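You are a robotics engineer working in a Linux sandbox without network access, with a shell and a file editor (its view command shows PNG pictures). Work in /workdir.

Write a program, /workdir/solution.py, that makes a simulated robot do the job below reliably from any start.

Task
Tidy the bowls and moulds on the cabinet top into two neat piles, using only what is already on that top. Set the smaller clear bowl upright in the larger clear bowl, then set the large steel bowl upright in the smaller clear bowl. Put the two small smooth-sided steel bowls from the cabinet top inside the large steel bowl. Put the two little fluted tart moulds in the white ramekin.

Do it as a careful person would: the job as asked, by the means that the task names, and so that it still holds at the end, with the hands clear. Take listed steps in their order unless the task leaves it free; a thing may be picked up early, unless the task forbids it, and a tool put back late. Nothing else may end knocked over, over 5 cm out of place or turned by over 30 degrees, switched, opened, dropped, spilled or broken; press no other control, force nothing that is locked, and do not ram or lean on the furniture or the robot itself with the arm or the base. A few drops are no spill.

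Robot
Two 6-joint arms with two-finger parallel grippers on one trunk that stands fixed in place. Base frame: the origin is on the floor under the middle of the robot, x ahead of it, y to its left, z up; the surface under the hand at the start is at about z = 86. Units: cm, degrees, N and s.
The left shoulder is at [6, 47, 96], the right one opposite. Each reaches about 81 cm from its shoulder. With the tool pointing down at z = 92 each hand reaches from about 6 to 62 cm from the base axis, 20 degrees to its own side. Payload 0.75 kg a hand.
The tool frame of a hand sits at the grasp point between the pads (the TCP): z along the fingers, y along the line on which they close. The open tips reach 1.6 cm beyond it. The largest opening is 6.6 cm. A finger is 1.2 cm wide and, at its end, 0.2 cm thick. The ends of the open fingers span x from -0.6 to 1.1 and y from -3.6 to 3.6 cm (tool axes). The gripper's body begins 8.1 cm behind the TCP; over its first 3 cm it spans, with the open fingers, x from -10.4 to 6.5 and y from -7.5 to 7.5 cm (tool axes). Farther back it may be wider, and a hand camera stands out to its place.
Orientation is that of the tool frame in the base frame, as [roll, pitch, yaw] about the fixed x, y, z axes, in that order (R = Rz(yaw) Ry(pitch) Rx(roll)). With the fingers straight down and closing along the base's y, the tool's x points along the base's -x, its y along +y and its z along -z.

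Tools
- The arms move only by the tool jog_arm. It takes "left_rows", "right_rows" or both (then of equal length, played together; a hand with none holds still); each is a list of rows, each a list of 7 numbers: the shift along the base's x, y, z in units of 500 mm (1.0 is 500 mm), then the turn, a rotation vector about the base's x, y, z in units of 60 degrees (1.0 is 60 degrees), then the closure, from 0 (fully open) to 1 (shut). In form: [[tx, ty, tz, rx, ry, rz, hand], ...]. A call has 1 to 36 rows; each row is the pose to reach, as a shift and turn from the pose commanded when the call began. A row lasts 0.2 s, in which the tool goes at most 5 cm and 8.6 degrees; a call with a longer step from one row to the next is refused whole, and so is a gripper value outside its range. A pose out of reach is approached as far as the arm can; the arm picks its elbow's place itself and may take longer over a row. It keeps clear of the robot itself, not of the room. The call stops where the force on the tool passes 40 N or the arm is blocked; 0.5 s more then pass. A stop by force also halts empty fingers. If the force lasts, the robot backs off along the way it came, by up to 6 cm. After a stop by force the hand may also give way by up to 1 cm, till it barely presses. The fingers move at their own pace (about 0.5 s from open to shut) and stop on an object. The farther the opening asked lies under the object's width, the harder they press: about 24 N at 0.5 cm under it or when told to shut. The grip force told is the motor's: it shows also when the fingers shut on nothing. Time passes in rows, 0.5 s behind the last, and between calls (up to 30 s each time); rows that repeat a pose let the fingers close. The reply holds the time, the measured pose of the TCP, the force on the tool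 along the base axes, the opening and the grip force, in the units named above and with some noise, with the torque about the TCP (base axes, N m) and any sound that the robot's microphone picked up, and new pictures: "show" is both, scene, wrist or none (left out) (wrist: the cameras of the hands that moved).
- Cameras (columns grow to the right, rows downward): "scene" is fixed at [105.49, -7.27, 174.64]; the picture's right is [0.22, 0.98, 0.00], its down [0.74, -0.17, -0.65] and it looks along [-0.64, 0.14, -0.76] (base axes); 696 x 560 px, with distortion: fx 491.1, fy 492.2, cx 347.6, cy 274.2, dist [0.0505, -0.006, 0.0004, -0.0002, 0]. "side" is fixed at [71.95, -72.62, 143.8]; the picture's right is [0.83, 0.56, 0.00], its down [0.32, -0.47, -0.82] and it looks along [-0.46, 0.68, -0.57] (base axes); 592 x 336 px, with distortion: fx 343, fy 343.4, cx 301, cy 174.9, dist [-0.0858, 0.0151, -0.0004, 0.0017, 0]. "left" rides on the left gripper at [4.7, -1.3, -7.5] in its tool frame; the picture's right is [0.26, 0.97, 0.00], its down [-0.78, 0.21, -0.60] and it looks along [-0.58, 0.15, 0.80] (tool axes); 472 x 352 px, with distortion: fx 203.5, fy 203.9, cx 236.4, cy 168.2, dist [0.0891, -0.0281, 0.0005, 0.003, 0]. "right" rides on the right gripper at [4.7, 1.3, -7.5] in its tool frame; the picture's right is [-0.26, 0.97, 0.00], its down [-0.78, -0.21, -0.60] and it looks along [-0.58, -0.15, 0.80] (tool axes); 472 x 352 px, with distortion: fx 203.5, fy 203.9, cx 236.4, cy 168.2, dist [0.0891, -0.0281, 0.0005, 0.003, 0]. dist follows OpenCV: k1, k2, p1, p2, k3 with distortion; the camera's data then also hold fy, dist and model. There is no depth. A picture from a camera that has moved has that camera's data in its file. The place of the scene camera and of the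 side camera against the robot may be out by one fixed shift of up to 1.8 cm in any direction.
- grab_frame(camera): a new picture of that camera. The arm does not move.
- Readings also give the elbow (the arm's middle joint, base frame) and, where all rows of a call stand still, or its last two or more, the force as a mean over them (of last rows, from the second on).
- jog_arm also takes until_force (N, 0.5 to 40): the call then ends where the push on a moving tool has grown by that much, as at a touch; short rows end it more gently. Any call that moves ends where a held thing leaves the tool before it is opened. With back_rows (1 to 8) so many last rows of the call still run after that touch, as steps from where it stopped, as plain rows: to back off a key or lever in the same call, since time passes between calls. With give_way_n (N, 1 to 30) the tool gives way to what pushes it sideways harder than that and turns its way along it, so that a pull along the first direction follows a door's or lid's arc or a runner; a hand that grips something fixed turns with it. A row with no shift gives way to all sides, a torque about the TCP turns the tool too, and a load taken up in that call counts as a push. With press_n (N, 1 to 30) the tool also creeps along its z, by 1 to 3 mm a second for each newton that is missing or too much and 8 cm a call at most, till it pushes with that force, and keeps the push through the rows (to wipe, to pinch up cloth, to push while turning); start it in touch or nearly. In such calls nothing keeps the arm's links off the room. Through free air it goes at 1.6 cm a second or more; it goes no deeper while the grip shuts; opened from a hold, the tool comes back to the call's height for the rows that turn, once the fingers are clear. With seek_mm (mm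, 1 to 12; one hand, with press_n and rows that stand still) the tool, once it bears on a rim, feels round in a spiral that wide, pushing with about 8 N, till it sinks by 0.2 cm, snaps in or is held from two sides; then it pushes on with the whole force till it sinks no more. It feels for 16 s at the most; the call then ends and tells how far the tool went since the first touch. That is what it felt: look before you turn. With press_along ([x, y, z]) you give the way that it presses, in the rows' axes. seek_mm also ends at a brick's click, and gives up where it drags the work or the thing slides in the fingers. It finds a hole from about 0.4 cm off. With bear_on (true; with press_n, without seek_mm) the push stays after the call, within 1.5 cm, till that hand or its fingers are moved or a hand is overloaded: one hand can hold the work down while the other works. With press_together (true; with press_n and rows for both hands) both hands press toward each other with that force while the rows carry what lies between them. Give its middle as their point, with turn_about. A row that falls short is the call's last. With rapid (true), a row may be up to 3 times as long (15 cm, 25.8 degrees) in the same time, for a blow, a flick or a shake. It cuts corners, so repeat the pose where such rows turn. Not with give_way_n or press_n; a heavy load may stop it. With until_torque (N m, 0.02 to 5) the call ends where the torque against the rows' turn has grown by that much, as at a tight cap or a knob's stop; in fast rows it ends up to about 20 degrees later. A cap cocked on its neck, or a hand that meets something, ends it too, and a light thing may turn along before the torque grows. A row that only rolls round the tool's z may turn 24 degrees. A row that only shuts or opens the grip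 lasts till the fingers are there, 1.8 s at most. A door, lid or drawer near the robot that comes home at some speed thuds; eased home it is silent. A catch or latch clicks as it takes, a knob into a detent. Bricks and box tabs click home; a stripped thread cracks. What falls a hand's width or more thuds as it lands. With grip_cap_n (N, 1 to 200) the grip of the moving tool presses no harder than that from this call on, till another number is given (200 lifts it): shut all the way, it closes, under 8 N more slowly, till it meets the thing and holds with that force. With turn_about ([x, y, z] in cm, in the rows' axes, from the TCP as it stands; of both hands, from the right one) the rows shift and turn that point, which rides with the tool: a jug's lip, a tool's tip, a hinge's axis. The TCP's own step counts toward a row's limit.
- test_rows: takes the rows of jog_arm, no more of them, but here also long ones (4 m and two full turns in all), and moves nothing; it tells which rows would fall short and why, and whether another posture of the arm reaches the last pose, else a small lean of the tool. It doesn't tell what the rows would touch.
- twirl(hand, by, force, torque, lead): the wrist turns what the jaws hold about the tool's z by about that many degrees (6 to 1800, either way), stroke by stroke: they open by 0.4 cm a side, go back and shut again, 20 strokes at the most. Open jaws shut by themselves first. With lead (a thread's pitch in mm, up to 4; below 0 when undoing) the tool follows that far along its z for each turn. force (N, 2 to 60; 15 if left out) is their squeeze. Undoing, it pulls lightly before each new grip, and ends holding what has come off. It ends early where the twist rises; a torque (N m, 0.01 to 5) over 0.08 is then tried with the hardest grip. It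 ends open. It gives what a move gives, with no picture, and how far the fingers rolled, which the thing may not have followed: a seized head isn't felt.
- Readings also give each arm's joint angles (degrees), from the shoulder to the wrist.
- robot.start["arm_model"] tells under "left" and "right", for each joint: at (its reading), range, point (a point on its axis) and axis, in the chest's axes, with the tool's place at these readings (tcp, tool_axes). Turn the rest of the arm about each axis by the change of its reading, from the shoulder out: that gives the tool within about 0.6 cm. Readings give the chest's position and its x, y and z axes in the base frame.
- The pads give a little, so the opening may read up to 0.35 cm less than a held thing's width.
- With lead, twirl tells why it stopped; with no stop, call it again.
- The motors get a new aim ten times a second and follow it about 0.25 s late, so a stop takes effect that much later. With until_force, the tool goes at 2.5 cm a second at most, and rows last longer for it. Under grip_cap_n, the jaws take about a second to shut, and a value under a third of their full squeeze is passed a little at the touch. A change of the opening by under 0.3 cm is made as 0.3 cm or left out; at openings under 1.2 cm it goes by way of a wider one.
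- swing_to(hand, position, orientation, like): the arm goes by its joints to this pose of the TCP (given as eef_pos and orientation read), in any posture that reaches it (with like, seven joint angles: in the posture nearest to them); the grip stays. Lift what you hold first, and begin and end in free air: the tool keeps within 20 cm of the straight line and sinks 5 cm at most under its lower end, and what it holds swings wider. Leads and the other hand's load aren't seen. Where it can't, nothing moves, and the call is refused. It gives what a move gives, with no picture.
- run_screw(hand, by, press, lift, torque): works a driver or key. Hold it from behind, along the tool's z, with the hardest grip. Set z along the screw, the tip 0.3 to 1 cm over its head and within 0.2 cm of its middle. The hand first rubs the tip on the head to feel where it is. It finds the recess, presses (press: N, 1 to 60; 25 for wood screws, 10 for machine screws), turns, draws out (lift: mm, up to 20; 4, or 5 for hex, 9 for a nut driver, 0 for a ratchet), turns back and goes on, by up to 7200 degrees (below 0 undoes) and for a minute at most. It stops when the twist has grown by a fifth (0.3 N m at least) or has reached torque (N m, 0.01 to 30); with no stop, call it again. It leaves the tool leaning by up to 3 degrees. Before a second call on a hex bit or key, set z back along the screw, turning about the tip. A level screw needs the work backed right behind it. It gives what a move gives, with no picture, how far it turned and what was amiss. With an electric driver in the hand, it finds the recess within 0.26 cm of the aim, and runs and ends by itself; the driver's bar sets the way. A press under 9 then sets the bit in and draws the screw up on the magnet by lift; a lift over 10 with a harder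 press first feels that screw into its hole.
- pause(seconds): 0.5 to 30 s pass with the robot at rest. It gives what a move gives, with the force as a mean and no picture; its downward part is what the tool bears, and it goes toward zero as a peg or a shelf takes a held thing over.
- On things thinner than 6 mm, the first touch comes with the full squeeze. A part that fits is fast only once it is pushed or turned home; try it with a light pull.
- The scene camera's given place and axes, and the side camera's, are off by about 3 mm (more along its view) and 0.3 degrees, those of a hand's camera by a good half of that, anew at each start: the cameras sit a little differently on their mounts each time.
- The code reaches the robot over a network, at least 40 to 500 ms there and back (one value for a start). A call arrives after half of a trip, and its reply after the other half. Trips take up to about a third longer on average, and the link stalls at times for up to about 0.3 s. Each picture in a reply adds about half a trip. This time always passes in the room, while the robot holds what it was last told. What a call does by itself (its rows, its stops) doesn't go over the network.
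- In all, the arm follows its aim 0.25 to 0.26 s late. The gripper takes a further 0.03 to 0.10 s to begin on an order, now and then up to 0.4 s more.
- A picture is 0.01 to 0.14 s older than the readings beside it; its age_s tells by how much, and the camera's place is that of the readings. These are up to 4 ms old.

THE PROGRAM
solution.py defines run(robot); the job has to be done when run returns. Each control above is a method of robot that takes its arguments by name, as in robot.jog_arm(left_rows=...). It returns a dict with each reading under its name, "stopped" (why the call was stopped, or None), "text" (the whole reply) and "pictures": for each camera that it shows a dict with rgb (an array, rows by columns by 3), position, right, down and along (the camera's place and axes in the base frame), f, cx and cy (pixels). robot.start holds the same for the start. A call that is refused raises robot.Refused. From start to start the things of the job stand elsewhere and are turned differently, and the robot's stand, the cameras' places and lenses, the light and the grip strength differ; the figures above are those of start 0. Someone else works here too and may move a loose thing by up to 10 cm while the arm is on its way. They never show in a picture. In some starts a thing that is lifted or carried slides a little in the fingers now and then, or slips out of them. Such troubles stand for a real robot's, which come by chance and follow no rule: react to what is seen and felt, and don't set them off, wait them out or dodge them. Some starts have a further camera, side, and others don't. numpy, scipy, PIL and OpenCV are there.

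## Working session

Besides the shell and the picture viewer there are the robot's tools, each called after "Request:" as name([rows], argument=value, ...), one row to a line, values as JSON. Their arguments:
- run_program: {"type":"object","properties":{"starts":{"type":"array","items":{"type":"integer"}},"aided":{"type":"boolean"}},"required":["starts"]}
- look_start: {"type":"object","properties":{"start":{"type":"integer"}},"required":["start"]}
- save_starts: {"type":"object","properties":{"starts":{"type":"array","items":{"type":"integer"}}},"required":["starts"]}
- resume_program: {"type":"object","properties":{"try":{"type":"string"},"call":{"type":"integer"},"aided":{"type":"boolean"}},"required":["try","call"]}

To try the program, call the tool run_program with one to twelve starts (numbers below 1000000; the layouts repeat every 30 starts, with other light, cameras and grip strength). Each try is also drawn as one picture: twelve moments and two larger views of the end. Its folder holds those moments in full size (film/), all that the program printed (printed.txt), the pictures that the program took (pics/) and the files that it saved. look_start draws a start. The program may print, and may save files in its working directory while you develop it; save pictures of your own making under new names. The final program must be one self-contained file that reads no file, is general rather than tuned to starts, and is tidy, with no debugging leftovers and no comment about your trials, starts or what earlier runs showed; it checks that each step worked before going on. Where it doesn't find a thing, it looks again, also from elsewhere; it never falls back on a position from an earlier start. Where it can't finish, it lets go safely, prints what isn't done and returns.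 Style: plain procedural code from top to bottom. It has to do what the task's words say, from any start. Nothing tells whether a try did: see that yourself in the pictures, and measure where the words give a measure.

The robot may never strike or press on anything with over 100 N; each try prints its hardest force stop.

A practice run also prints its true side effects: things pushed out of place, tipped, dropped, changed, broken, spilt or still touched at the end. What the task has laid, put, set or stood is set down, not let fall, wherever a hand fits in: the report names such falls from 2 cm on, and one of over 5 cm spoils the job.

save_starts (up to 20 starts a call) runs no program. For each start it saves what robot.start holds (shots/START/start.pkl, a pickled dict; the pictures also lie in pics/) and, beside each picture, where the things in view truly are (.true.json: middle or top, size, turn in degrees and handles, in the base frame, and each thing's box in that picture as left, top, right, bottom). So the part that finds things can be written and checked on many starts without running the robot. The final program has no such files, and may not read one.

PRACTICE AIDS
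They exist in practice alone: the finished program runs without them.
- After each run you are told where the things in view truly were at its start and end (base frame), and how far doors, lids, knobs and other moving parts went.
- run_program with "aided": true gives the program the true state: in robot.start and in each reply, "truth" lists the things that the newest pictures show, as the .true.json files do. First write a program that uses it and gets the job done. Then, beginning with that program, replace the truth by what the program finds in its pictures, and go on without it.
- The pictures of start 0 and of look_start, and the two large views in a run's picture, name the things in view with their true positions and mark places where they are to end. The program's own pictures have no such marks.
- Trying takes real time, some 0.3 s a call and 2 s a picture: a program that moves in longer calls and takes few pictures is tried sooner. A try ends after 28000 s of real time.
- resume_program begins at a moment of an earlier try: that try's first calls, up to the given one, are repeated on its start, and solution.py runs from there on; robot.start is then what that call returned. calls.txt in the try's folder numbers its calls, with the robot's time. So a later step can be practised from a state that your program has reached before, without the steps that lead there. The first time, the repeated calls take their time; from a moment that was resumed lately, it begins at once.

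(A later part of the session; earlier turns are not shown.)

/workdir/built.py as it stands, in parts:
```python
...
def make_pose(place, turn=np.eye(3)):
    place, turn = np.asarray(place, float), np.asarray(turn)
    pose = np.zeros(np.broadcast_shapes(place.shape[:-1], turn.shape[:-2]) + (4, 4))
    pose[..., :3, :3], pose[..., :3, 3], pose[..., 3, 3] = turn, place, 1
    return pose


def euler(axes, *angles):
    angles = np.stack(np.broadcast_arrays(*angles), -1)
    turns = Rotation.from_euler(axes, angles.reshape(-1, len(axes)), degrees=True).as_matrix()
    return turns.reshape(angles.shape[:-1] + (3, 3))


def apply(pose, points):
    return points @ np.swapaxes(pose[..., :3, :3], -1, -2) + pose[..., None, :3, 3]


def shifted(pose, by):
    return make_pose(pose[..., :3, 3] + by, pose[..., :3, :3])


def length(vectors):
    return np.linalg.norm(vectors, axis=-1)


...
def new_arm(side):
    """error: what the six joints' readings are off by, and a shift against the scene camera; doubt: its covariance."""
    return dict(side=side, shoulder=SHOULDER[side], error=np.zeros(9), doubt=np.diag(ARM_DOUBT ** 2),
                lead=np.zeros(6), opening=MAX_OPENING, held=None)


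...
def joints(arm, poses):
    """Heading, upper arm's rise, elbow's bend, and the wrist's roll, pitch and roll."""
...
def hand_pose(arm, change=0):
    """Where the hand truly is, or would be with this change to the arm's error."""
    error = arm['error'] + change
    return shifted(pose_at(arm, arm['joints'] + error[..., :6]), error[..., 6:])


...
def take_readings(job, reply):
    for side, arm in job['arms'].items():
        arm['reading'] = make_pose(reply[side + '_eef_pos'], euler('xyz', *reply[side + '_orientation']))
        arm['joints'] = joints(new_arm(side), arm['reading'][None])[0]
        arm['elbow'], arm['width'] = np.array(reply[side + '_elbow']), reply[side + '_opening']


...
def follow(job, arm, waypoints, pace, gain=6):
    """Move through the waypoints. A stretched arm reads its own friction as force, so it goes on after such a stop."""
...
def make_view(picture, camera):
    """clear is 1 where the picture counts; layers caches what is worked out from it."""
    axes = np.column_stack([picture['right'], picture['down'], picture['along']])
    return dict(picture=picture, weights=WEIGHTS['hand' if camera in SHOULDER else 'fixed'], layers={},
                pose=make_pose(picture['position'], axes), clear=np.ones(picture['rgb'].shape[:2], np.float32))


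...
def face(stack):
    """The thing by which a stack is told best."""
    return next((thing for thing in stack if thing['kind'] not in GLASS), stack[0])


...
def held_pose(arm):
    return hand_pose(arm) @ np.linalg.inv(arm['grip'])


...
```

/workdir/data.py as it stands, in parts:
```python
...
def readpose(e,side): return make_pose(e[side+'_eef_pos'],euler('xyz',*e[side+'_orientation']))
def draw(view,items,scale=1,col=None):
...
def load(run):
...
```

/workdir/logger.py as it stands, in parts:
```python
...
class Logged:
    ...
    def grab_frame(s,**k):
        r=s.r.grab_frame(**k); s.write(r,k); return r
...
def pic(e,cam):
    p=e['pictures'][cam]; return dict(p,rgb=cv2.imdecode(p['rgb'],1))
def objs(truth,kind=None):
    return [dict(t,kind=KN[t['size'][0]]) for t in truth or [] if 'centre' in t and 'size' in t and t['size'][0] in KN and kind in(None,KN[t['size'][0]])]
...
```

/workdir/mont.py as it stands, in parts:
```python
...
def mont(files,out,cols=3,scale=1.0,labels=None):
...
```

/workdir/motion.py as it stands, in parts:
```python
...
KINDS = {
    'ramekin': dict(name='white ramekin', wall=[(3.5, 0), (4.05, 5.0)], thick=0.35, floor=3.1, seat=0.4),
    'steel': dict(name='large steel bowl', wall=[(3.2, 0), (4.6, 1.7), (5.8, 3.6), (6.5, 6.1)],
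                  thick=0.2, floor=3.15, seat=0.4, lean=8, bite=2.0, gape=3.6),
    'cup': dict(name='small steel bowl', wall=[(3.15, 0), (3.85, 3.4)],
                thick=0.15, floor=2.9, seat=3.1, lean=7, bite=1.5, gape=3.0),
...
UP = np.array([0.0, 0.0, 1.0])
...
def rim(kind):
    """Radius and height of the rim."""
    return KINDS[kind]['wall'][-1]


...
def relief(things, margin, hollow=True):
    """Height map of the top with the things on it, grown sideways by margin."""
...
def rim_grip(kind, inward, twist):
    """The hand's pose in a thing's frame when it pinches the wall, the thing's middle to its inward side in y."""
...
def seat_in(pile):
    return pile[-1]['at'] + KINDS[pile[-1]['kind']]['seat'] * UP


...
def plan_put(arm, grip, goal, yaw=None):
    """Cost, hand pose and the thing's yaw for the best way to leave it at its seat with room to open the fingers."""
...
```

View /workdir/runs/007_start36/film.png

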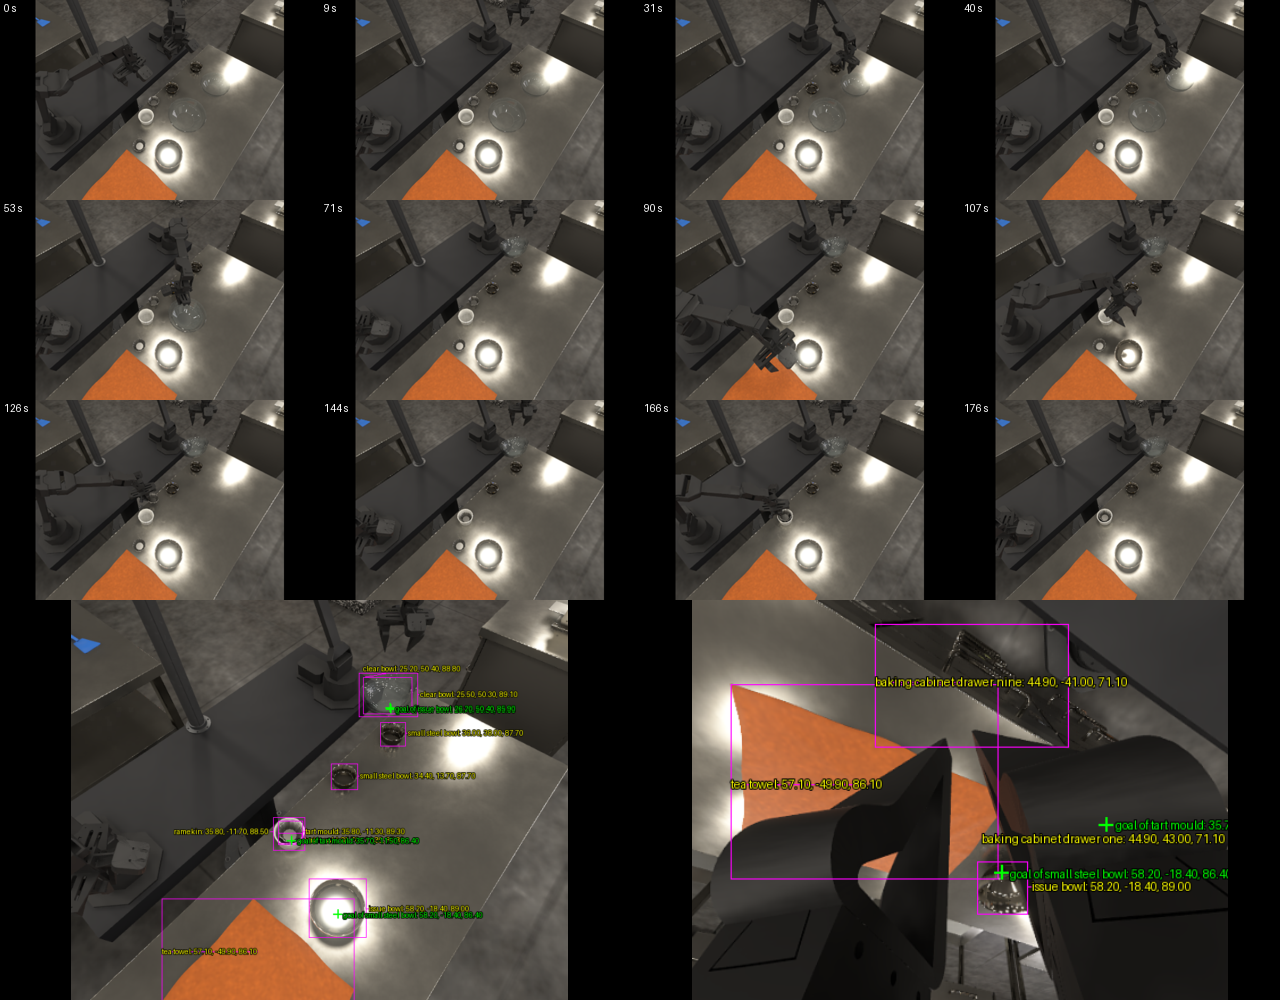

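```bash
cd /workdir && cat > tr.py <<'E'
from data import *
def nearest(e,kind,at):
    T=[t for t in e['T'] if t['kind']==kind]
    if not T: return None
    return min(T,key=lambda t:length(np.array(t['centre'][:2])-at[:2]))
def foot(t): return np.array(t['centre'])-rim(t['kind'])[1]/2*UP
def trace(run,a=0,b=9999):
    L=load(run)
    for e in L[a:b]:
        for n in e['notes']:
            f=n['f']
            if f=='sight':
                th=n['before'][4];print('      sight',th['kind'],None if n['r'] is None else (n['r']-th['at'])[:2],'sc %.1f'%sc if n['r'] is not None else '',n['by'])
            elif f=='climb': sc=n['r'][0]
            elif f=='locate':
                st=n['before'][2];th=face(st);t=nearest(e,th['kind'],n['r'][1]);print('      locate',th['kind'],'%.1f'%n['r'][0],n['r'][1][:2],'err',(n['r'][1]-foot(t))[:2],n['by'])
            elif f=='best_near' and n['by']=='join_pile': print('      inside %.1f'%n['r'][0],n['r'][1])
            elif f=='measure_grip':
                g0,g1=n['before'][1]['grip'],n['after'][1]['grip'];d=np.linalg.inv(g1)@g0
                print('      grip sc %.1f'%sc,d[:3,3],Rotation.from_matrix(d[:3,:3]).as_rotvec(degrees=True))
            elif f=='plan_step': print('      plan',n['r'] and (n['before'][1][0]['kind'],n['r']['arm']['side'],round(n['r']['cost'],1),n['r']['spot']))
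            elif f!='best_near': print('     ',f,n['r'] if f!='join_pile' else '')
        c=e['call'] or {}
        if 'camera' in c: print(e['n'],e['tag'],c['camera']);continue
        for side in SHOULDER:
            if side+'_rows' in c:
                arm=dict(e['arms'][side],joints=joints(new_arm(side),readpose(e,side)[None])[0])
                print(e['n'],e['tag'],side,len(c[side+'_rows']),hand_pose(arm)[:3,3],'w %.2f'%e[side+'_opening'],'F',np.array(e[side+'_ft_force']).round(0),e['stopped'] or '',[(t['kind'],foot(t),t['tilt']) for t in e['T'] if arm['held'] and t['kind']==arm['held'][0]['kind']][:1] if e.get('truth') else '')
if __name__=='__main__': trace('runs/'+sys.argv[1],*map(int,sys.argv[2:]))
E
python3 tr.py 007_start36 0 60
```

```text
1 take_stock/park/fly/travel/follow left 13 [ 24.81  47.04 110.46] w 6.60 F [11. -0.  7.]  []
2 take_stock/park/fly/travel/follow right 15 [ 24.8  -47.16 110.63] w 6.60 F [10.  2. 10.]  []
3 take_stock/fixed_views scene
      locate ramekin 15.3 [ 34.82 -11.  ] err [-1.48  0.2 ] update
      locate steel 6.2 [ 56.97 -18.73] err [-1.23 -0.33] update
      locate cup 12.6 [34.09 38.35] err [-1.91  0.35] update
      locate cup 11.5 [32.88 14.06] err [-1.52  0.36] update
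      locate mould 8.2 [30.51 -0.21] err [-1.69  0.09] update
      locate mould 7.7 [ 42.27 -24.28] err [-1.73  0.02] update
      locate big 19.0 [51.58  3.04] err [-1.42  0.04] update
      locate mid 12.9 [52.13 30.93] err [-1.37  0.33] update
4 take_stock/align_side_camera/fixed_views scene
5 take_stock/align_side_camera/fixed_views side
6 take_stock/fixed_views scene
7 take_stock/fixed_views side
      locate ramekin 25.9 [ 34.83 -11.  ] err [-1.47  0.2 ] update
      locate steel 8.5 [ 56.99 -18.62] err [-1.21 -0.22] update
      locate cup 13.9 [33.96 38.36] err [-2.04  0.36] update
      locate cup 14.2 [32.73 14.1 ] err [-1.67  0.4 ] update
      locate mould 17.9 [30.51 -0.22] err [-1.69  0.08] update
      locate mould 12.0 [ 42.37 -24.23] err [-1.63  0.07] update
      locate big 27.5 [51.62  3.02] err [-1.38  0.02] update
      locate mid 24.0 [52.03 30.82] err [-1.47  0.22] update
8 take_stock/overlook/fly/travel/follow left 13 [ 40.29  18.03 110.17] w 6.60 F [-14.  14. -12.]  []
9 take_stock/overlook/hand_view left
      sight steel None  calibrate
      sight cup [ 0.13 -0.02] sc 2.8 calibrate
      sight cup [0.09 0.02] sc 6.5 calibrate
      sight ramekin None  calibrate
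      sight mould None  calibrate
      sight mould None  calibrate
10 take_stock/park/fly/travel/follow left 13 [ 24.8   46.99 110.88] w 6.60 F [11.  0.  6.]  []
11 take_stock/overlook/fly/travel/follow right 14 [ 40.29 -17.94 110.12] w 6.60 F [-18. -15. -14.]  []
12 take_stock/overlook/hand_view right
      sight steel None  calibrate
      sight cup None  calibrate
      sight cup None  calibrate
      sight ramekin [0.05 0.02] sc 6.6 calibrate
      sight mould None  calibrate
      sight mould None  calibrate
13 take_stock/park/fly/travel/follow right 13 [ 24.67 -46.88 111.  ] w 6.60 F [11.  1.  8.]  []
      plan ('mid', 'left', np.float64(0.6), None)
14 pick_up/inspect/fly/travel/follow left 12 [ 48.32  31.28 111.55] w 4.41 F [-17.   7. -11.]  []
15 pick_up/inspect/hand_view left
      sight steel None  calibrate
      sight cup None  calibrate
      sight cup None  calibrate
      sight ramekin [-0.01  0.01] sc 4.2 calibrate
      sight mould None  calibrate
      sight mould None  calibrate
      sight mid [-0.07  0.1 ] sc 4.5 refine
16 pick_up/follow left 16 [43.   33.04 95.79] w 4.41 F [15. -6.  0.]  []
17 pick_up/hand_view left
      sight steel None  calibrate
      sight cup [ 0.24 -0.2 ] sc 3.8 calibrate
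      sight cup None  calibrate
      sight ramekin None  calibrate
      sight mould None  calibrate
      sight mould None  calibrate
      sight mid [-0.09  0.01] sc 4.9 refine
18 pick_up/settle/follow left 3 [43.43 32.93 96.4 ] w 4.41 F [-12.   4.  -3.]  []
19 pick_up/settle/follow left 3 [43.29 32.91 95.28] w 4.41 F [-8.  4.  1.]  []
20 pick_up/settle/follow left 3 [43.35 32.98 95.2 ] w 4.41 F [ 9. -3.  1.]  []
21 pick_up/follow left 6 [43.64 33.03 92.17] w 4.41 F [ 1. -0.  7.]  []
22 pick_up/set_fingers left 2 [43.76 33.04 92.15] w 0.24 F [-0. -1.  6.]  []
23 pick_up/follow left 6 [43.75 33.02 95.13] w 0.24 F [  2.  -1. -11.]  [('mid', array([53.6 , 33.1 , 88.85]), 0)]
      pick_up True
24 hand_view left
25 measure_grip/fixed_views scene
26 measure_grip/fixed_views side
      grip sc 25.6 [ 0.83 -0.03  0.47] [-2.15  3.4  -9.66]
27 fixed_views scene
28 fixed_views side
      locate ramekin 26.0 [ 34.82 -11.  ] err [-1.48  0.2 ] update
      locate steel 8.3 [ 56.96 -18.61] err [-1.24 -0.21] update
      locate cup -1.6 [33.42 38.32] err [-2.58  0.32] update
      locate cup 13.6 [32.73 14.1 ] err [-1.67  0.4 ] update
      locate mould 17.7 [30.51 -0.22] err [-1.69  0.08] update
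      locate mould 11.1 [ 42.38 -24.31] err [-1.62 -0.01] update
      locate big 28.0 [51.57  3.03] err [-1.43  0.03] update
29 put_down/carry/travel/follow left 17 [ 42.76   7.12 102.8 ] w 0.24 F [-19.  20. -11.]  [('mid', array([52.  ,  4.3 , 96.05]), 5)]
      carry True
30 put_down/hand_view left
31 put_down/measure_grip/fixed_views scene
32 put_down/measure_grip/fixed_views side
      grip sc 9.2 [ 0.23  0.03 -0.58] [ 2.17 -1.85  0.18]
      sight steel None  calibrate
      sight cup None  calibrate
      sight cup [ 0.01 -0.09] sc 6.6 calibrate
      sight ramekin None  calibrate
      sight mould None  calibrate
      sight mould None  calibrate
      sight big None  refine
33 put_down/still_there/fixed_views scene
34 put_down/still_there/fixed_views side
      locate big 16.2 [51.67  2.94] err [-1.33 -0.06] update
35 put_down/lower/follow left 11 [44.31  5.94 97.44] w 0.24 F [-19.  17.  -6.]  [('mid', array([53.5 ,  3.2 , 90.55]), 8)]
36 put_down/lower/settle/follow left 3 [44.17  5.71 97.45] w 0.24 F [-0.  1.  2.]  [('mid', array([53.4 ,  2.9 , 90.55]), 8)]
37 put_down/lower/follow left 7 [43.71  5.55 93.93] w 0.24 F [ 4. -4.  7.]  [('mid', array([52.9 ,  2.7 , 86.95]), 8)]
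      lower True
38 put_down/let_go/set_fingers left 2 [43.65  5.52 93.67] w 1.23 F [ 7. -8.  7.]  [('mid', array([52.6 ,  2.8 , 86.65]), 4)]
39 put_down/let_go/follow left 6 [44.02  5.99 98.31] w 1.26 F [-13.  12. -10.]  []
      put_down True
40 join_pile/inspect/fly/travel/follow left 9 [ 39.56  14.15 112.73] w 1.26 F [ 22. -22.  13.]  []
41 join_pile/inspect/hand_view left
      sight steel None  calibrate
      sight cup None  calibrate
      sight cup None  calibrate
      sight ramekin None  calibrate
      sight mould None  calibrate
      sight mould None  calibrate
      sight big None  refine
42 join_pile/park/fly/travel/follow left 17 [ 24.45  47.31 111.51] w 1.26 F [11. -2.  6.]  []
43 join_pile/fixed_views scene
44 join_pile/fixed_views side
      inside -15.0 [51.62  3.02 86.4 ]
      locate mid -inf [50.71  2.73] err [ 25.61 -47.67] join_pile
      join_pile 
      locate ramekin 26.1 [ 34.83 -11.  ] err [-1.47  0.2 ] update
      locate steel 8.7 [ 56.99 -18.62] err [-1.21 -0.22] update
      locate cup 21.6 [34.   38.34] err [-2.    0.34] update
      locate cup 20.8 [32.82 14.06] err [-1.58  0.36] update
      locate mould 17.7 [30.51 -0.19] err [-1.69  0.11] update
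      locate mould 11.5 [ 42.36 -24.3 ] err [-1.64 -0.  ] update
      locate big -10.0 [51.62  3.02] err [ 26.12 -47.28] update
45 look_again/overlook/fly/travel/follow left 14 [ 39.98  17.68 110.24] w 6.60 F [-17.  14. -13.]  []
46 look_again/overlook/hand_view left
      sight steel None  calibrate
      sight cup None  calibrate
      sight cup [ 0.05 -0.05] sc 4.2 calibrate
      sight ramekin None  calibrate
      sight mould None  calibrate
      sight mould None  calibrate
47 look_again/park/fly/travel/follow left 13 [ 24.91  47.15 110.86] w 6.60 F [11. -2.  6.]  []
48 look_again/overlook/fly/travel/follow right 13 [ 40.79 -18.06 110.09] w 6.60 F [-16. -14. -12.]  []
49 look_again/overlook/hand_view right
      sight steel None  calibrate
      sight cup None  calibrate
      sight cup None  calibrate
      sight ramekin [0.   0.03] sc 3.7 calibrate
      sight mould None  calibrate
      sight mould None  calibrate
50 look_again/park/fly/travel/follow right 13 [ 24.55 -46.84 111.07] w 6.60 F [11.  1.  7.]  []
51 look_again/fixed_views scene
52 look_again/fixed_views side
      locate ramekin 29.8 [ 34.83 -11.  ] err [-1.47  0.2 ] update
      locate steel 3.5 [ 56.98 -18.61] err [-1.22 -0.21] update
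      locate cup 20.3 [33.94 38.33] err [-2.06  0.33] update
      locate cup 24.8 [32.86 14.03] err [-1.54  0.33] update
      locate mould 17.0 [30.51 -0.19] err [-1.69  0.11] update
      locate mould 7.3 [ 42.35 -24.29] err [-1.65  0.01] update
      locate big -inf [51.62  3.02] err [ 26.12 -47.28] update
53 look_again/overlook/fly/travel/follow left 14 [ 54.55  29.88 110.16] w 6.60 F [-18.   9. -11.]  []
54 look_again/overlook/hand_view left
      sight steel None  calibrate
      sight cup None  calibrate
      sight cup None  calibrate
      sight ramekin None  calibrate
      sight mould None  calibrate
      sight mould None  calibrate
55 look_again/park/fly/travel/follow left 14 [ 24.53  47.15 111.03] w 6.60 F [10. -0.  6.]  []
56 look_again/overlook/fly/travel/follow right 14 [ 54.65 -30.02 109.88] w 6.60 F [-19.  -9. -10.]  []
57 look_again/overlook/hand_view right
      sight steel [-0.1  0. ] sc 2.9 calibrate
      sight cup None  calibrate
      sight cup None  calibrate
      sight ramekin None  calibrate
      sight mould None  calibrate
      sight mould None  calibrate
58 look_again/park/fly/travel/follow right 14 [ 24.68 -46.92 111.2 ] w 6.60 F [9. 1. 7.]  []
59 look_again/fixed_views scene
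```

```bash
cd /workdir && ls runs/007_start36 runs/007_start36/film; sed -n 30,48p runs/007_start36/calls.txt | cut -c1-200; cat mont.py; python3 -c "
from data import *
from mont import mont
L=load('runs/007_start36')
for n in range(34,45): print(n,[(t['kind'],t['centre'],t['tilt']) for t in objs(L[n].get('truth')) if t['kind'] in GLASS],L[n]['left_orientation'],L[n]['left_finger_force'],L[n]['text'][-150:] if n in (38,39,40,42) else '')
ims=[pic(L[30],'left')['rgb'],pic(L[41],'left')['rgb'],pic(L[31],'scene')['rgb'][120:472,200:672],pic(L[32],'side')['rgb'][:,60:532]]
ims=[cv2.resize(i,(472,352))[:,:,::-1] for i in ims]
mont(ims,'v/a.png',2,1.4,['30','41','31','32'])
"
```

```text
runs/007_start36:
calls.txt
film
film.png
log.pkl
pics
printed.txt
solution.py

runs/007_start36/film:
00_0s.png
01_9s.png
02_31s.png
03_40s.png
04_53s.png
05_71s.png
06_90s.png
07_107s.png
08_126s.png
09_144s.png
10_166s.png
11_176s.png
30 45.4 s grab_frame
31 45.6 s grab_frame
32 45.8 s grab_frame
33 46.3 s grab_frame
34 46.5 s grab_frame
35 49.4 s jog_arm
36 50.7 s jog_arm
37 52.7 s jog_arm
38 54.0 s jog_arm
39 55.9 s jog_arm
40 58.3 s jog_arm
41 58.4 s grab_frame
42 62.6 s jog_arm
43 62.7 s grab_frame
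44 63.0 s grab_frame
45 67.2 s jog_arm
46 67.3 s grab_frame
47 70.7 s jog_arm
48 74.1 s jog_arm
import sys, cv2, numpy as np, os
def mont(files,out,cols=3,scale=1.0,labels=None):
    ims=[]
    for i,f in enumerate(files):
        im=cv2.imread(f) if isinstance(f,str) else f
        if scale!=1: im=cv2.resize(im,None,fx=scale,fy=scale,interpolation=cv2.INTER_CUBIC if scale>1 else cv2.INTER_AREA)
        im=np.ascontiguousarray(im)
        lab=labels[i] if labels else (os.path.basename(f)[:-4] if isinstance(f,str) else '')
        cv2.putText(im,lab,(4,16),0,.5,(0,255,255),1); ims.append(im)
    h=max(i.shape[0] for i in ims); w=max(i.shape[1] for i in ims)
    ims=[cv2.copyMakeBorder(i,0,h-i.shape[0],0,w-i.shape[1],0) for i in ims]
    while len(ims)%cols: ims.append(np.zeros_like(ims[0]))
    cv2.imwrite(out,np.vstack([np.hstack(ims[i:i+cols]) for i in range(0,len(ims),cols)]))
if __name__=='__main__':
    mont(sys.argv[4:],sys.argv[1],int(sys.argv[2]),float(sys.argv[3]))
34 [('mid', [52.0, 4.2, 99.5], 5), ('big', [53.0, 3.0, 90.0], 0)] [168.7, 4.7, 54.0] 32.9 
35 [('mid', [53.5, 3.2, 94.0], 8), ('big', [53.0, 3.0, 90.0], 0)] [169.9, 7.1, 55.3] 33.2 
36 [('mid', [53.4, 2.9, 94.0], 8), ('big', [53.0, 3.0, 90.0], 0)] [169.8, 7.1, 55.0] 33.4 
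37 [('mid', [52.9, 2.7, 90.4], 8), ('big', [53.1, 3.0, 90.0], 0)] [170.7, 6.9, 54.7] 33.0 
38 [('mid', [52.6, 2.8, 90.1], 4), ('big', [52.6, 3.1, 90.1], 0)] [170.8, 6.9, 54.5] 0.1  allow a turn about the tool's z of: [90.0, -250.0]
chest position: [0.02, 0.0, 95.99]
chest axes: [[1.0, 0.0, 0.0], [0.0, 1.0, 0.0], [0.0, 0.0, 1.0]]
39 [('mid', [52.8, 3.6, 94.3], 7), ('big', [52.7, 3.9, 94.2], 3)] [170.4, 6.8, 55.5] 0.0  allow a turn about the tool's z of: [90.0, -250.0]
chest position: [0.02, 0.0, 95.99]
chest axes: [[1.0, 0.0, 0.0], [0.0, 1.0, 0.0], [0.0, 0.0, 1.0]]
40 [('mid', [47.6, 10.1, 108.8], 8), ('big', [47.6, 10.4, 108.7], 7)] [171.1, -0.6, 38.6] 0.0  allow a turn about the tool's z of: [70.0, -270.0]
chest position: [0.02, 0.0, 95.99]
chest axes: [[1.0, 0.0, 0.0], [0.0, 1.0, 0.0], [0.0, 0.0, 1.0]]
41 [('mid', [47.6, 10.2, 108.8], 8), ('big', [47.6, 10.4, 108.7], 7)] [171.1, -0.6, 38.6] 0.0 
42 [('mid', [29.7, 52.7, 106.8], 16), ('big', [29.4, 52.6, 106.6], 14)] [176.5, 0.5, 135.2] 0.0 allow a turn about the tool's z of: [130.0, -210.0]
chest position: [0.02, 0.0, 95.99]
chest axes: [[1.0, 0.0, 0.0], [0.0, 1.0, 0.0], [0.0, 0.0, 1.0]]
43 [('mid', [29.7, 52.7, 106.8], 16), ('big', [29.4, 52.7, 106.6], 14)] [176.5, 0.5, 135.2] 0.0 
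44 [('mid', [29.6, 52.8, 106.7], 16), ('big', [29.4, 52.7, 106.5], 14)] [176.5, 0.5, 135.2] 0.0 
```

View /workdir/v/a.png

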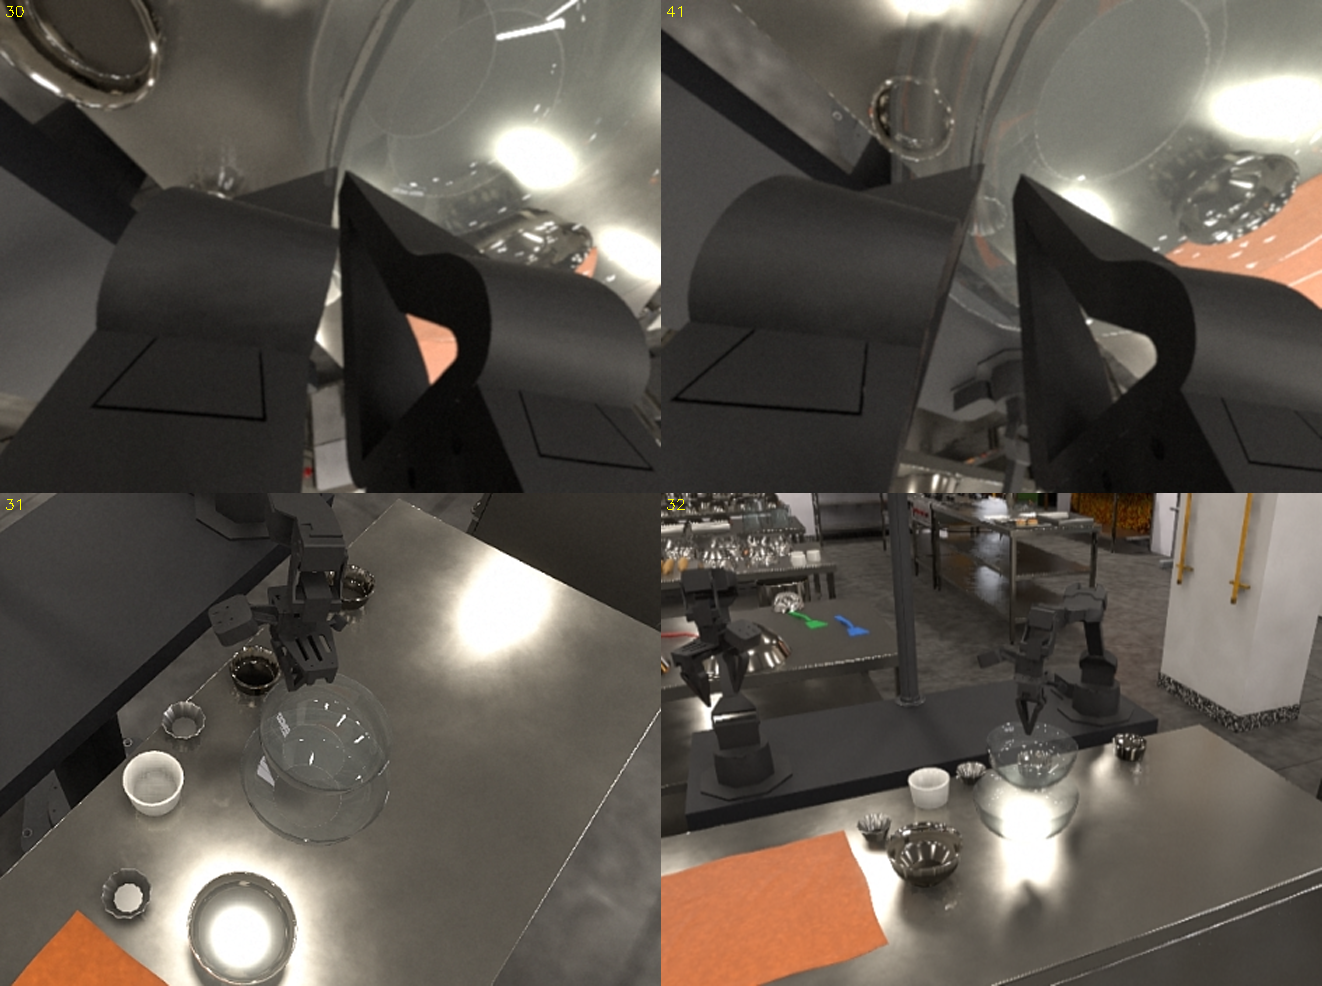

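```bash
cd /workdir && for r in runs/006_* runs/007_*; do echo $r $(stat -c '%w' $r/log.pkl | cut -c12-19) $(stat -c '%y' $r/log.pkl | cut -c12-19) $(ls $r/pics | grep -c png) $(wc -l < $r/calls.txt); done; cat > an.py <<'E'
from tr import *
def offset(L):
    e=[e for e in L if 'overlook' in e['tag']][0];T=[x for x in L if x['T']][0]
    D=[(s[0]['at']-foot(nearest(T,s[0]['kind'],s[0]['at']))) for s in e['stacks'] if s[0]['found']]
    return np.median(D,0),np.array(D)
def armat(e,side): return dict(e['arms'][side],joints=joints(new_arm(side),readpose(e,side)[None])[0],width=e[side+'_opening'])
def held(e,side,grip=None,err=None):
    arm=armat(e,side)
    if grip is not None: arm['grip']=grip
    if err is not None: arm['error']=err
    P=held_pose(arm);k=arm['held'][0]['kind'];c=apply(P,rim(k)[1]/2*UP[None])[0]
    return k,c,np.degrees(np.arccos(P[2,2])),hand_pose(arm)
def summary(run):
    L=load(run);off,D=offset(L);print(run,'off',off[:2],'spread %.2f'%length(D-off).max())
    line=''
    for i,e in enumerate(L):
        for n in e['notes']:
            if n['f']=='plan_step' and n['r']:
                if line: print(line)
                side=n['r']['arm']['side'];line=f" {e['n']} {n['before'][1][0]['kind']} {side[0]}{'*' if n['r']['spot'] is not None else ''}";plan=n['r']
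            if n['f']=='measure_grip':
                p=L[i-1]
                for g in(n['before'][1]['grip'],n['after'][1]['grip']):
                    k,c,tl,H=held(p,side,g);t=nearest(p,k,c-off);d=c-off-t['centre']
                    line+=f" {'g' if g is n['before'][1]['grip'] else '>'}{length(d[:2]):.1f},{d[2]:.1f},{tl:.0f}"
                line+=f"({t['tilt']})"
            if n['f'] in('pick_up','put_down','lower','carry') and not n['r']: line+=f" !{n['f']}"
        if e['stopped']: line+=f" STOP{e['n']}"
        if e['tag'].endswith('let_go/set_fingers'):
            p=L[i-1];k,c,tl,H=held(p,side);t=nearest(p,k,c-off);base=[b for b in p['T'] if b['kind']==('ramekin' if k=='mould' else 'big')][0]
            u=np.subtract(t['centre'],H[:3,3]-off)[:2];u/=length(u);R=np.array([u,[-u[1],u[0]]])
            t2=min([x for x in L[min(i+4,len(L)-1)]['T'] if x['kind']==k],key=lambda x:length(np.subtract(x['centre'],t['centre'])))
            line+=f" | est{R@(c[:2]-(plan['pile'] and e and face([s for s in e['stacks'] if s[0]['kind']==base['kind']][0])['at'][:2] if 0 else c[:2]-(c[:2]-([s for s in e['stacks'] if s[0]['kind']==base['kind']][0][-1]['at'][:2]))))} true{R@np.subtract(t['centre'],base['centre'])[:2]} tilt{t['tilt']} fall{t['centre'][2]-t2['centre'][2]:.1f} end z{t2['centre'][2]} t{t2['tilt']}"
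    print(line)
if __name__=='__main__':
    np.set_printoptions(precision=1)
    for g in sys.argv[1:]:
        for r in sorted(glob.glob('runs/'+g+'*')): summary(r)
E
python3 an.py 007
```

```text
runs/006_start0 11:12:45 11:41:03 114 367
runs/006_start10 11:09:55 11:28:20 78 190
runs/006_start13 11:15:22 11:33:12 78 188
runs/006_start15 11:09:56 11:41:47 114 362
runs/006_start2 11:12:35 11:36:51 112 287
runs/006_start21 11:12:43 11:31:57 100 229
runs/006_start26 11:09:55 11:29:59 78 186
runs/006_start3 11:15:21 11:30:54 78 187
runs/006_start5 11:09:57 11:29:01 78 178
runs/006_start9 11:12:42 11:30:27 83 183
runs/007_start3 12:35:28 12:52:48 85 187
runs/007_start36 12:35:25 12:51:24 56 112
runs/007_start3 off [-0.2  0.8] spread 0.34
 14 mid l g1.0,0.3,1 >0.3,0.1,3(2) g0.5,0.2,9 >0.2,0.3,10(8) | est[0. 0.] true[-0.2  0.3] tilt8 fall0.6 end z89.8 t0
 47 steel r g1.6,-0.7,1 >1.0,-0.8,4(4) g0.9,-0.8,2 >0.8,-0.7,2(2) | est[0.5 0.2] true[-0.3 -0. ] tilt1 fall0.5 end z89.8 t0
 78 cup r g0.2,0.5,0 >0.1,0.1,4(2) g0.3,0.3,9 >0.4,0.2,10(7) | est[ 0.4 -0.2] true[-0.   0.1] tilt7 fall0.8 end z88.9 t0
 104 cup l g0.6,0.8,1 >0.4,0.4,4(1) g0.4,7.5,1 >0.5,7.5,3(0) | est[-0.1 -0.1] true[ 0.3 -0.7] tilt1 fall0.1 end z88.9 t0
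 131 mould r !pick_up
 143 mould r g0.7,0.0,1 >0.4,-0.4,6(6) g0.3,-0.3,20 >0.1,-0.4,23(19) | est[ 0.  -0.1] true[0. 0.] tilt16 fall1.2 end z87.8 t0
 166 mould r g0.6,0.2,1 >0.5,-0.3,3(1) g0.1,-0.1,3 >0.2,5.8,4(0) | est[0.2 0.3] true[-0.3 -0.2] tilt0 fall0.0 end z87.8 t0
runs/007_start36 off [-1.6  0.1] spread 0.54
 14 mid l g2.1,-0.1,1 >0.2,-0.2,2(0) g0.1,-0.2,3 >0.1,-0.0,6(5) | est[-0.3 -0.2] true[-0.1 -0.3] tilt8 fall-16.4 end z106.8 t16
 69 mould r g0.4,0.2,1 >0.2,-0.1,3(1) g0.1,-0.2,24 >0.4,-0.2,25(22) | est[-0.  0.] true[-0.   0.4] tilt20 fall0.8 end z87.8 t0
 90 mould r g0.9,-0.0,0 >0.5,-0.4,1(0) g0.1,6.4,6 >0.1,6.5,5(0) | est[0.1 0.1] true[0.2 0.3] tilt0 fall0.0 end z87.8 t0
```

```bash
cd /workdir && python3 -c "
from an import *
from mont import mont
L=load('runs/007_start36')
for n in range(12,25): print(n,L[n]['tag'],[(t['kind'],t['centre'],t['tilt']) for t in objs(L[n].get('truth')) if t['kind']=='mid'])
ims=[]
for n in (15,17):
    e=L[n];arm=armat(e,'left');arm['error']=L[n+1]['arms']['left']['error']
    v=make_view(pic(e,'left'),'left');v['pose']=hand_pose(arm)@np.linalg.inv(readpose(e,'left'))@v['pose']
    ims.append(draw(v,[(s[0]['kind'],make_pose(s[0]['at'])) for s in L[n+1]['stacks']],1.4))
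L=load('runs/007_start3')
for n in range(130,143): print(n,L[n]['tag'],L[n]['right_opening'],[(t['centre'],t['tilt']) for t in objs(L[n].get('truth')) if t['kind']=='mould'])
for n in (132,134):
    e=L[n];arm=armat(e,'right');arm['error']=L[n+1]['arms']['right']['error']
    v=make_view(pic(e,'right'),'right');v['pose']=hand_pose(arm)@np.linalg.inv(readpose(e,'right'))@v['pose']
    ims.append(draw(v,[(s[0]['kind'],make_pose(s[0]['at'])) for s in L[n+1]['stacks']],1.4))
mont(ims,'v/a.png',2,1,['15','17','132','134'])
"; python3 tr.py 007_start3 131 143 | grep -v None
```

```text
12 take_stock/overlook/hand_view [('mid', [53.5, 30.6, 89.4], 0)]
13 take_stock/park/fly/travel/follow [('mid', [53.5, 30.6, 89.4], 0)]
14 pick_up/inspect/fly/travel/follow [('mid', [53.5, 30.6, 89.4], 0)]
15 pick_up/inspect/hand_view [('mid', [53.5, 30.6, 89.4], 0)]
16 pick_up/follow [('mid', [53.5, 30.6, 89.4], 0)]
17 pick_up/hand_view [('mid', [53.5, 30.6, 89.4], 0)]
18 pick_up/settle/follow [('mid', [53.5, 30.6, 89.4], 0)]
19 pick_up/settle/follow [('mid', [53.5, 30.6, 89.4], 0)]
20 pick_up/settle/follow [('mid', [53.5, 30.6, 89.4], 0)]
21 pick_up/follow [('mid', [53.5, 30.6, 89.4], 0)]
22 pick_up/set_fingers [('mid', [53.6, 33.1, 89.5], 1)]
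23 pick_up/follow [('mid', [53.6, 33.1, 92.3], 0)]
24 hand_view [('mid', [53.6, 33.1, 92.3], 0)]
130 join_pile/fixed_views 1.2 [([36.4, -0.7, 87.4], 0), ([34.5, -33.1, 87.4], 0)]
131 pick_up/inspect/fly/travel/follow 2.61 [([36.4, -0.7, 87.4], 0), ([34.5, -33.1, 87.4], 0)]
132 pick_up/inspect/hand_view 2.61 [([36.4, -0.7, 87.4], 0), ([34.5, -33.1, 87.4], 0)]
133 pick_up/follow 2.61 [([36.4, -0.7, 87.4], 0), ([34.5, -33.1, 87.4], 0)]
134 pick_up/hand_view 2.61 [([36.4, -0.7, 87.4], 0), ([34.5, -33.1, 87.4], 0)]
135 pick_up/settle/follow 2.61 [([36.4, -0.7, 87.4], 0), ([34.5, -33.1, 87.4], 0)]
136 pick_up/settle/follow 2.61 [([36.4, -0.7, 87.4], 0), ([34.5, -33.1, 87.4], 0)]
137 pick_up/follow 2.61 [([36.4, -0.7, 87.4], 0), ([34.5, -33.1, 87.4], 0)]
138 pick_up/set_fingers 2.61 [([36.4, -0.7, 87.4], 0), ([34.5, -33.1, 87.4], 0)]
139 pick_up/follow 2.61 [([36.4, -0.7, 87.4], 0), ([34.5, -33.1, 87.4], 0)]
140 park/fly/travel/follow 2.61 [([36.4, -0.7, 87.4], 0), ([34.5, -33.1, 87.4], 0)]
141 fixed_views 2.61 [([36.4, -0.7, 87.4], 0), ([34.5, -33.1, 87.4], 0)]
142 fixed_views 2.61 [([36.4, -0.7, 87.4], 0), ([34.5, -33.1, 87.4], 0)]
      inside 11.2 [52.93 -4.45 90.3 ]
      locate cup -inf [52.63 -4.19] err [-0.27  0.61] join_pile
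      join_pile 
      locate ramekin 25.6 [ 32.49 -11.56] err [-0.31  0.94] update
      locate steel 37.8 [52.81 -4.29] err [-0.19  0.81] update
      locate mould 24.3 [36.17 -0.02] err [-0.23  0.68] update
      locate mould 13.7 [ 34.18 -32.38] err [-0.32  0.72] update
131 pick_up/inspect/fly/travel/follow right 19 [33.85 -0.83 95.01] w 2.61 F [2. 2. 6.]  []
132 pick_up/inspect/hand_view right
      sight mould [0.15 0.38] sc 6.4 refine
133 pick_up/follow right 6 [32.57 -1.59 91.03] w 2.61 F [ 7. 16.  1.]  []
134 pick_up/hand_view right
      sight mould [-0.01 -0.02] sc 2.2 refine
135 pick_up/settle/follow right 3 [32.62 -1.6  91.08] w 2.61 F [ 2.  5. -5.]  []
136 pick_up/settle/follow right 3 [32.72 -1.31 91.21] w 2.61 F [ 2.  5. -4.]  []
137 pick_up/follow right 5 [33.9  -0.96 89.97] w 2.61 F [ -8. -12.   1.]  []
138 pick_up/set_fingers right 2 [33.92 -0.93 89.97] w 2.61 F [ -8. -12.   2.]  []
139 pick_up/follow right 4 [32.11 -1.71 91.05] w 2.61 F [ 4.  6. -5.]  []
      pick_up False
140 park/fly/travel/follow right 21 [ 25.45 -46.65 111.74] w 2.61 F [ 4.  2. -4.]  []
141 fixed_views scene
142 fixed_views side
```

View /workdir/v/a.png

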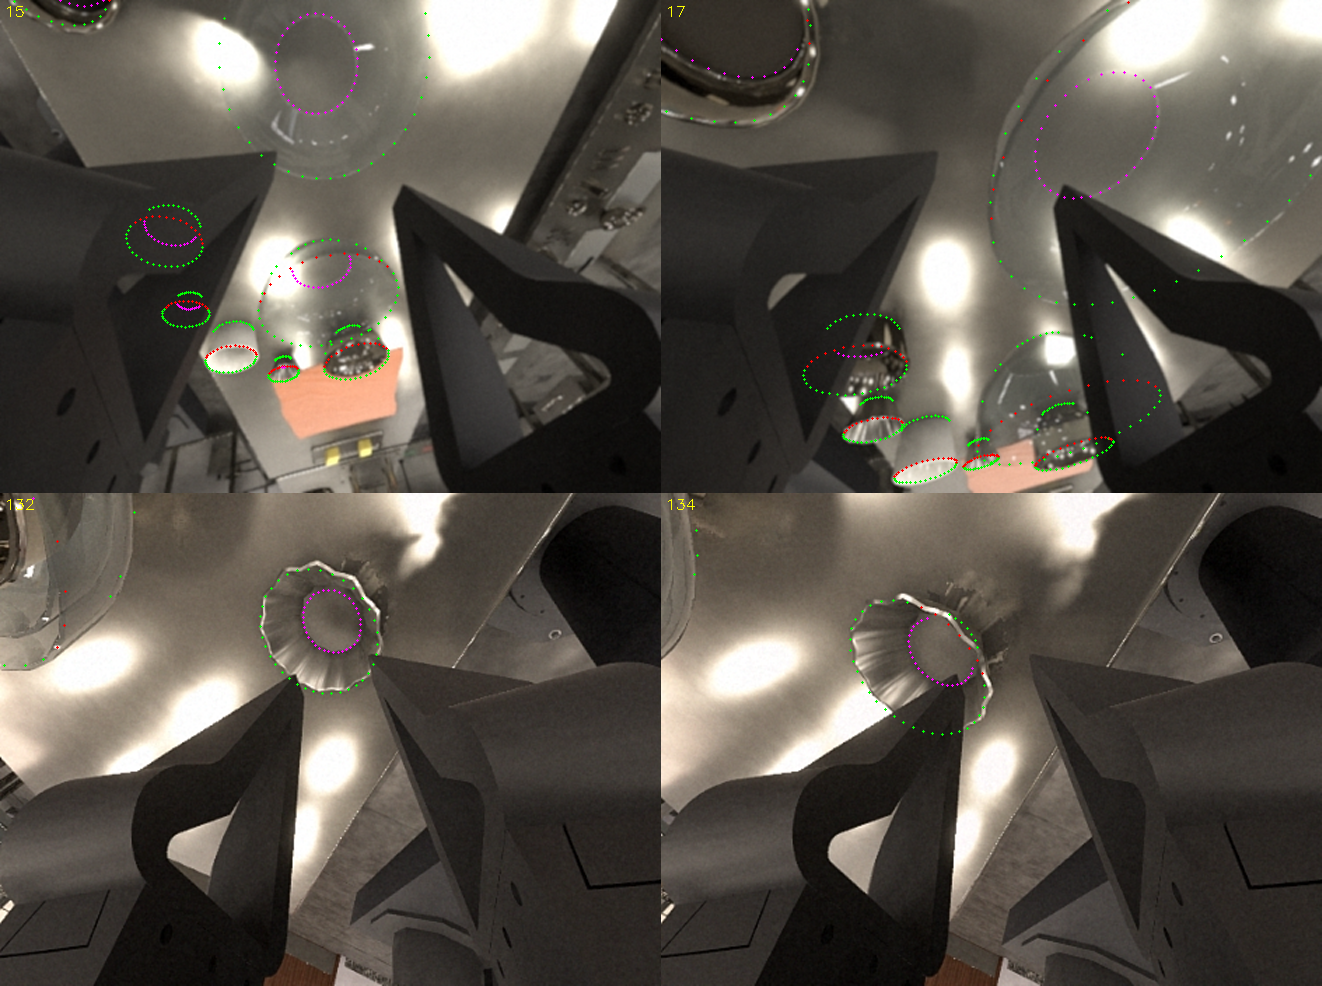

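```bash
cd /workdir && cat > /tmp/g1.py <<'E'
import sys; sys.path.insert(0,'/workdir')
from data import *
import motion
arm=new_arm('left')
def pile(kinds):
    o=[];z=86.
    for k in kinds: o.append(dict(kind=k,at=np.array([42,25,z]),found=True));z+=KINDS[k]['seat']
    return o
for kind,ks in(('mid',['big']),('steel',['big','mid']),('cup',['big','mid','steel']),('cup',['big','mid','steel','cup']),('mould',['ramekin']),('mould',['ramekin','mould'])):
  for tw in(0,40):
    line=f'{kind} {len(ks)} tw{tw}: '
    for m in(0.2,0.4,0.6,0.8):
        P=pile(ks);grip=rim_grip(kind,1,tw)
        goal=dict(kind=kind,seat=seat_in(P),level=P[-1]['kind']==kind,snug=relief(P,0),roomy=relief(P,m),others=relief([],1.5))
        c,put,yaw=plan_put(arm,grip,goal);T=put@np.linalg.inv(grip);mid=apply(T,rim(kind)[1]/2*UP[None])[0]-goal['seat']-rim(kind)[1]/2*UP
        line+=f' | m{m} fall {mid[2]:.1f} sh {length(mid[:2]):.1f} tilt {np.degrees(np.arccos(T[2,2])):.0f} c{c:.1f}'
    print(line)
E
python3 /tmp/g1.py
```

```text
mid 1 tw0:  | m0.2 fall 0.3 sh 0.3 tilt 5 c0.4 | m0.4 fall 0.5 sh 0.0 tilt 7 c0.5 | m0.6 fall 0.4 sh 0.6 tilt 6 c0.6 | m0.8 fall 0.5 sh 0.4 tilt 7 c0.6
mid 1 tw40:  | m0.2 fall 0.6 sh 0.2 tilt 9 c0.7 | m0.4 fall 0.6 sh 0.4 tilt 9 c0.8 | m0.6 fall 0.7 sh 0.2 tilt 11 c0.9 | m0.8 fall 0.7 sh 0.3 tilt 11 c0.9
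steel 2 tw0:  | m0.2 fall 0.0 sh 0.5 tilt 1 c0.1 | m0.4 fall 0.0 sh 0.8 tilt 0 c0.2 | m0.6 fall 0.1 sh 0.6 tilt 2 c0.2 | m0.8 fall 0.2 sh 0.4 tilt 5 c0.3
steel 2 tw40:  | m0.2 fall 0.4 sh 0.2 tilt 7 c0.4 | m0.4 fall 0.4 sh 0.3 tilt 7 c0.5 | m0.6 fall 0.4 sh 0.6 tilt 7 c0.6 | m0.8 fall 0.4 sh 0.4 tilt 9 c0.6
cup 3 tw0:  | m0.2 fall 0.2 sh 0.2 tilt 4 c0.2 | m0.4 fall 0.2 sh 0.3 tilt 4 c0.3 | m0.6 fall 0.3 sh 0.3 tilt 6 c0.4 | m0.8 fall 0.4 sh 0.4 tilt 7 c0.5
cup 3 tw40:  | m0.2 fall 0.7 sh 0.2 tilt 13 c1.0 | m0.4 fall 0.6 sh 0.5 tilt 12 c1.0 | m0.6 fall 0.7 sh 0.6 tilt 12 c1.0 | m0.8 fall 0.8 sh 0.3 tilt 15 c1.2
cup 4 tw0:  | m0.2 fall 0.0 sh 0.0 tilt 0 c0.0 | m0.4 fall 0.0 sh 0.0 tilt 0 c0.0 | m0.6 fall 0.0 sh 0.0 tilt 0 c0.0 | m0.8 fall 0.0 sh 0.0 tilt 0 c0.0
cup 4 tw40:  | m0.2 fall 0.0 sh 0.0 tilt 0 c0.0 | m0.4 fall 0.0 sh 0.0 tilt 0 c0.0 | m0.6 fall 0.0 sh 0.0 tilt 0 c0.0 | m0.8 fall 0.0 sh 0.0 tilt 0 c0.0
mould 1 tw0:  | m0.2 fall 0.8 sh 0.0 tilt 24 c1.6 | m0.4 fall 0.7 sh 0.0 tilt 29 c2.0 | m0.6 fall 1.1 sh 0.0 tilt 29 c2.4 | m0.8 fall 1.2 sh 0.0 tilt 32 c2.8
mould 1 tw40:  | m0.2 fall 0.9 sh 0.0 tilt 29 c2.2 | m0.4 fall 1.3 sh 0.1 tilt 29 c2.6 | m0.6 fall 1.0 sh 0.1 tilt 34 c2.8 | m0.8 fall 1.3 sh 0.1 tilt 37 c3.4
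mould 2 tw0:  | m0.2 fall 0.5 sh 0.4 tilt 6 c0.9 | m0.4 fall 1.1 sh 0.2 tilt 5 c1.3 | m0.6 fall 1.1 sh 0.4 tilt 5 c1.4 | m0.8 fall 1.0 sh 0.6 tilt 6 c1.6
mould 2 tw40:  | m0.2 fall 1.3 sh 0.1 tilt 7 c1.6 | m0.4 fall 1.3 sh 0.3 tilt 6 c1.7 | m0.6 fall 1.2 sh 0.5 tilt 8 c1.9 | m0.8 fall 1.2 sh 0.7 tilt 8 c2.2
```

```bash
cd /workdir && cat > solution.py <<'E'
import sys; sys.path.insert(0,'/workdir')
from an import *
def run(robot):
    L=load('/workdir/runs/007_start36');e=L[38]
    job=dict(robot=robot,arms=e['arms']);arm=job['arms']['left'];take_readings(job,robot.start)
    def tell(s):
        r=robot.pause(seconds=0.5);print(s,[(t['centre'],t['tilt']) for t in objs(r.get('truth')) if t['kind'] in GLASS])
    robot.grab_frame(camera='scene')
    H=hand_pose(arm);up=shifted(H,3.5*UP);inw=held_pose(arm)[:3,3]-H[:3,3];inw[2]=0;inw/=length(inw)
    tell('start')
    def turned(P,ax,a): return make_pose(P[:3,3],P[:3,:3]@euler(ax,a))
    def test(name,way):
        follow(job,arm,way,0.8);tell(name)
    test('plain',[up])
    test('down',[H])
    test('inward',[shifted(H,inw),shifted(up,inw)])
    test('down',[H])
    test('yaw',[turned(H,'Z',15),turned(H,'Z',-15),H,up])
    test('down',[H])
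    test('pitch',[turned(shifted(H,1*UP),'Y',12),turned(shifted(H,2*UP),'Y',-12),up])
E
```

```text
(no output)
```

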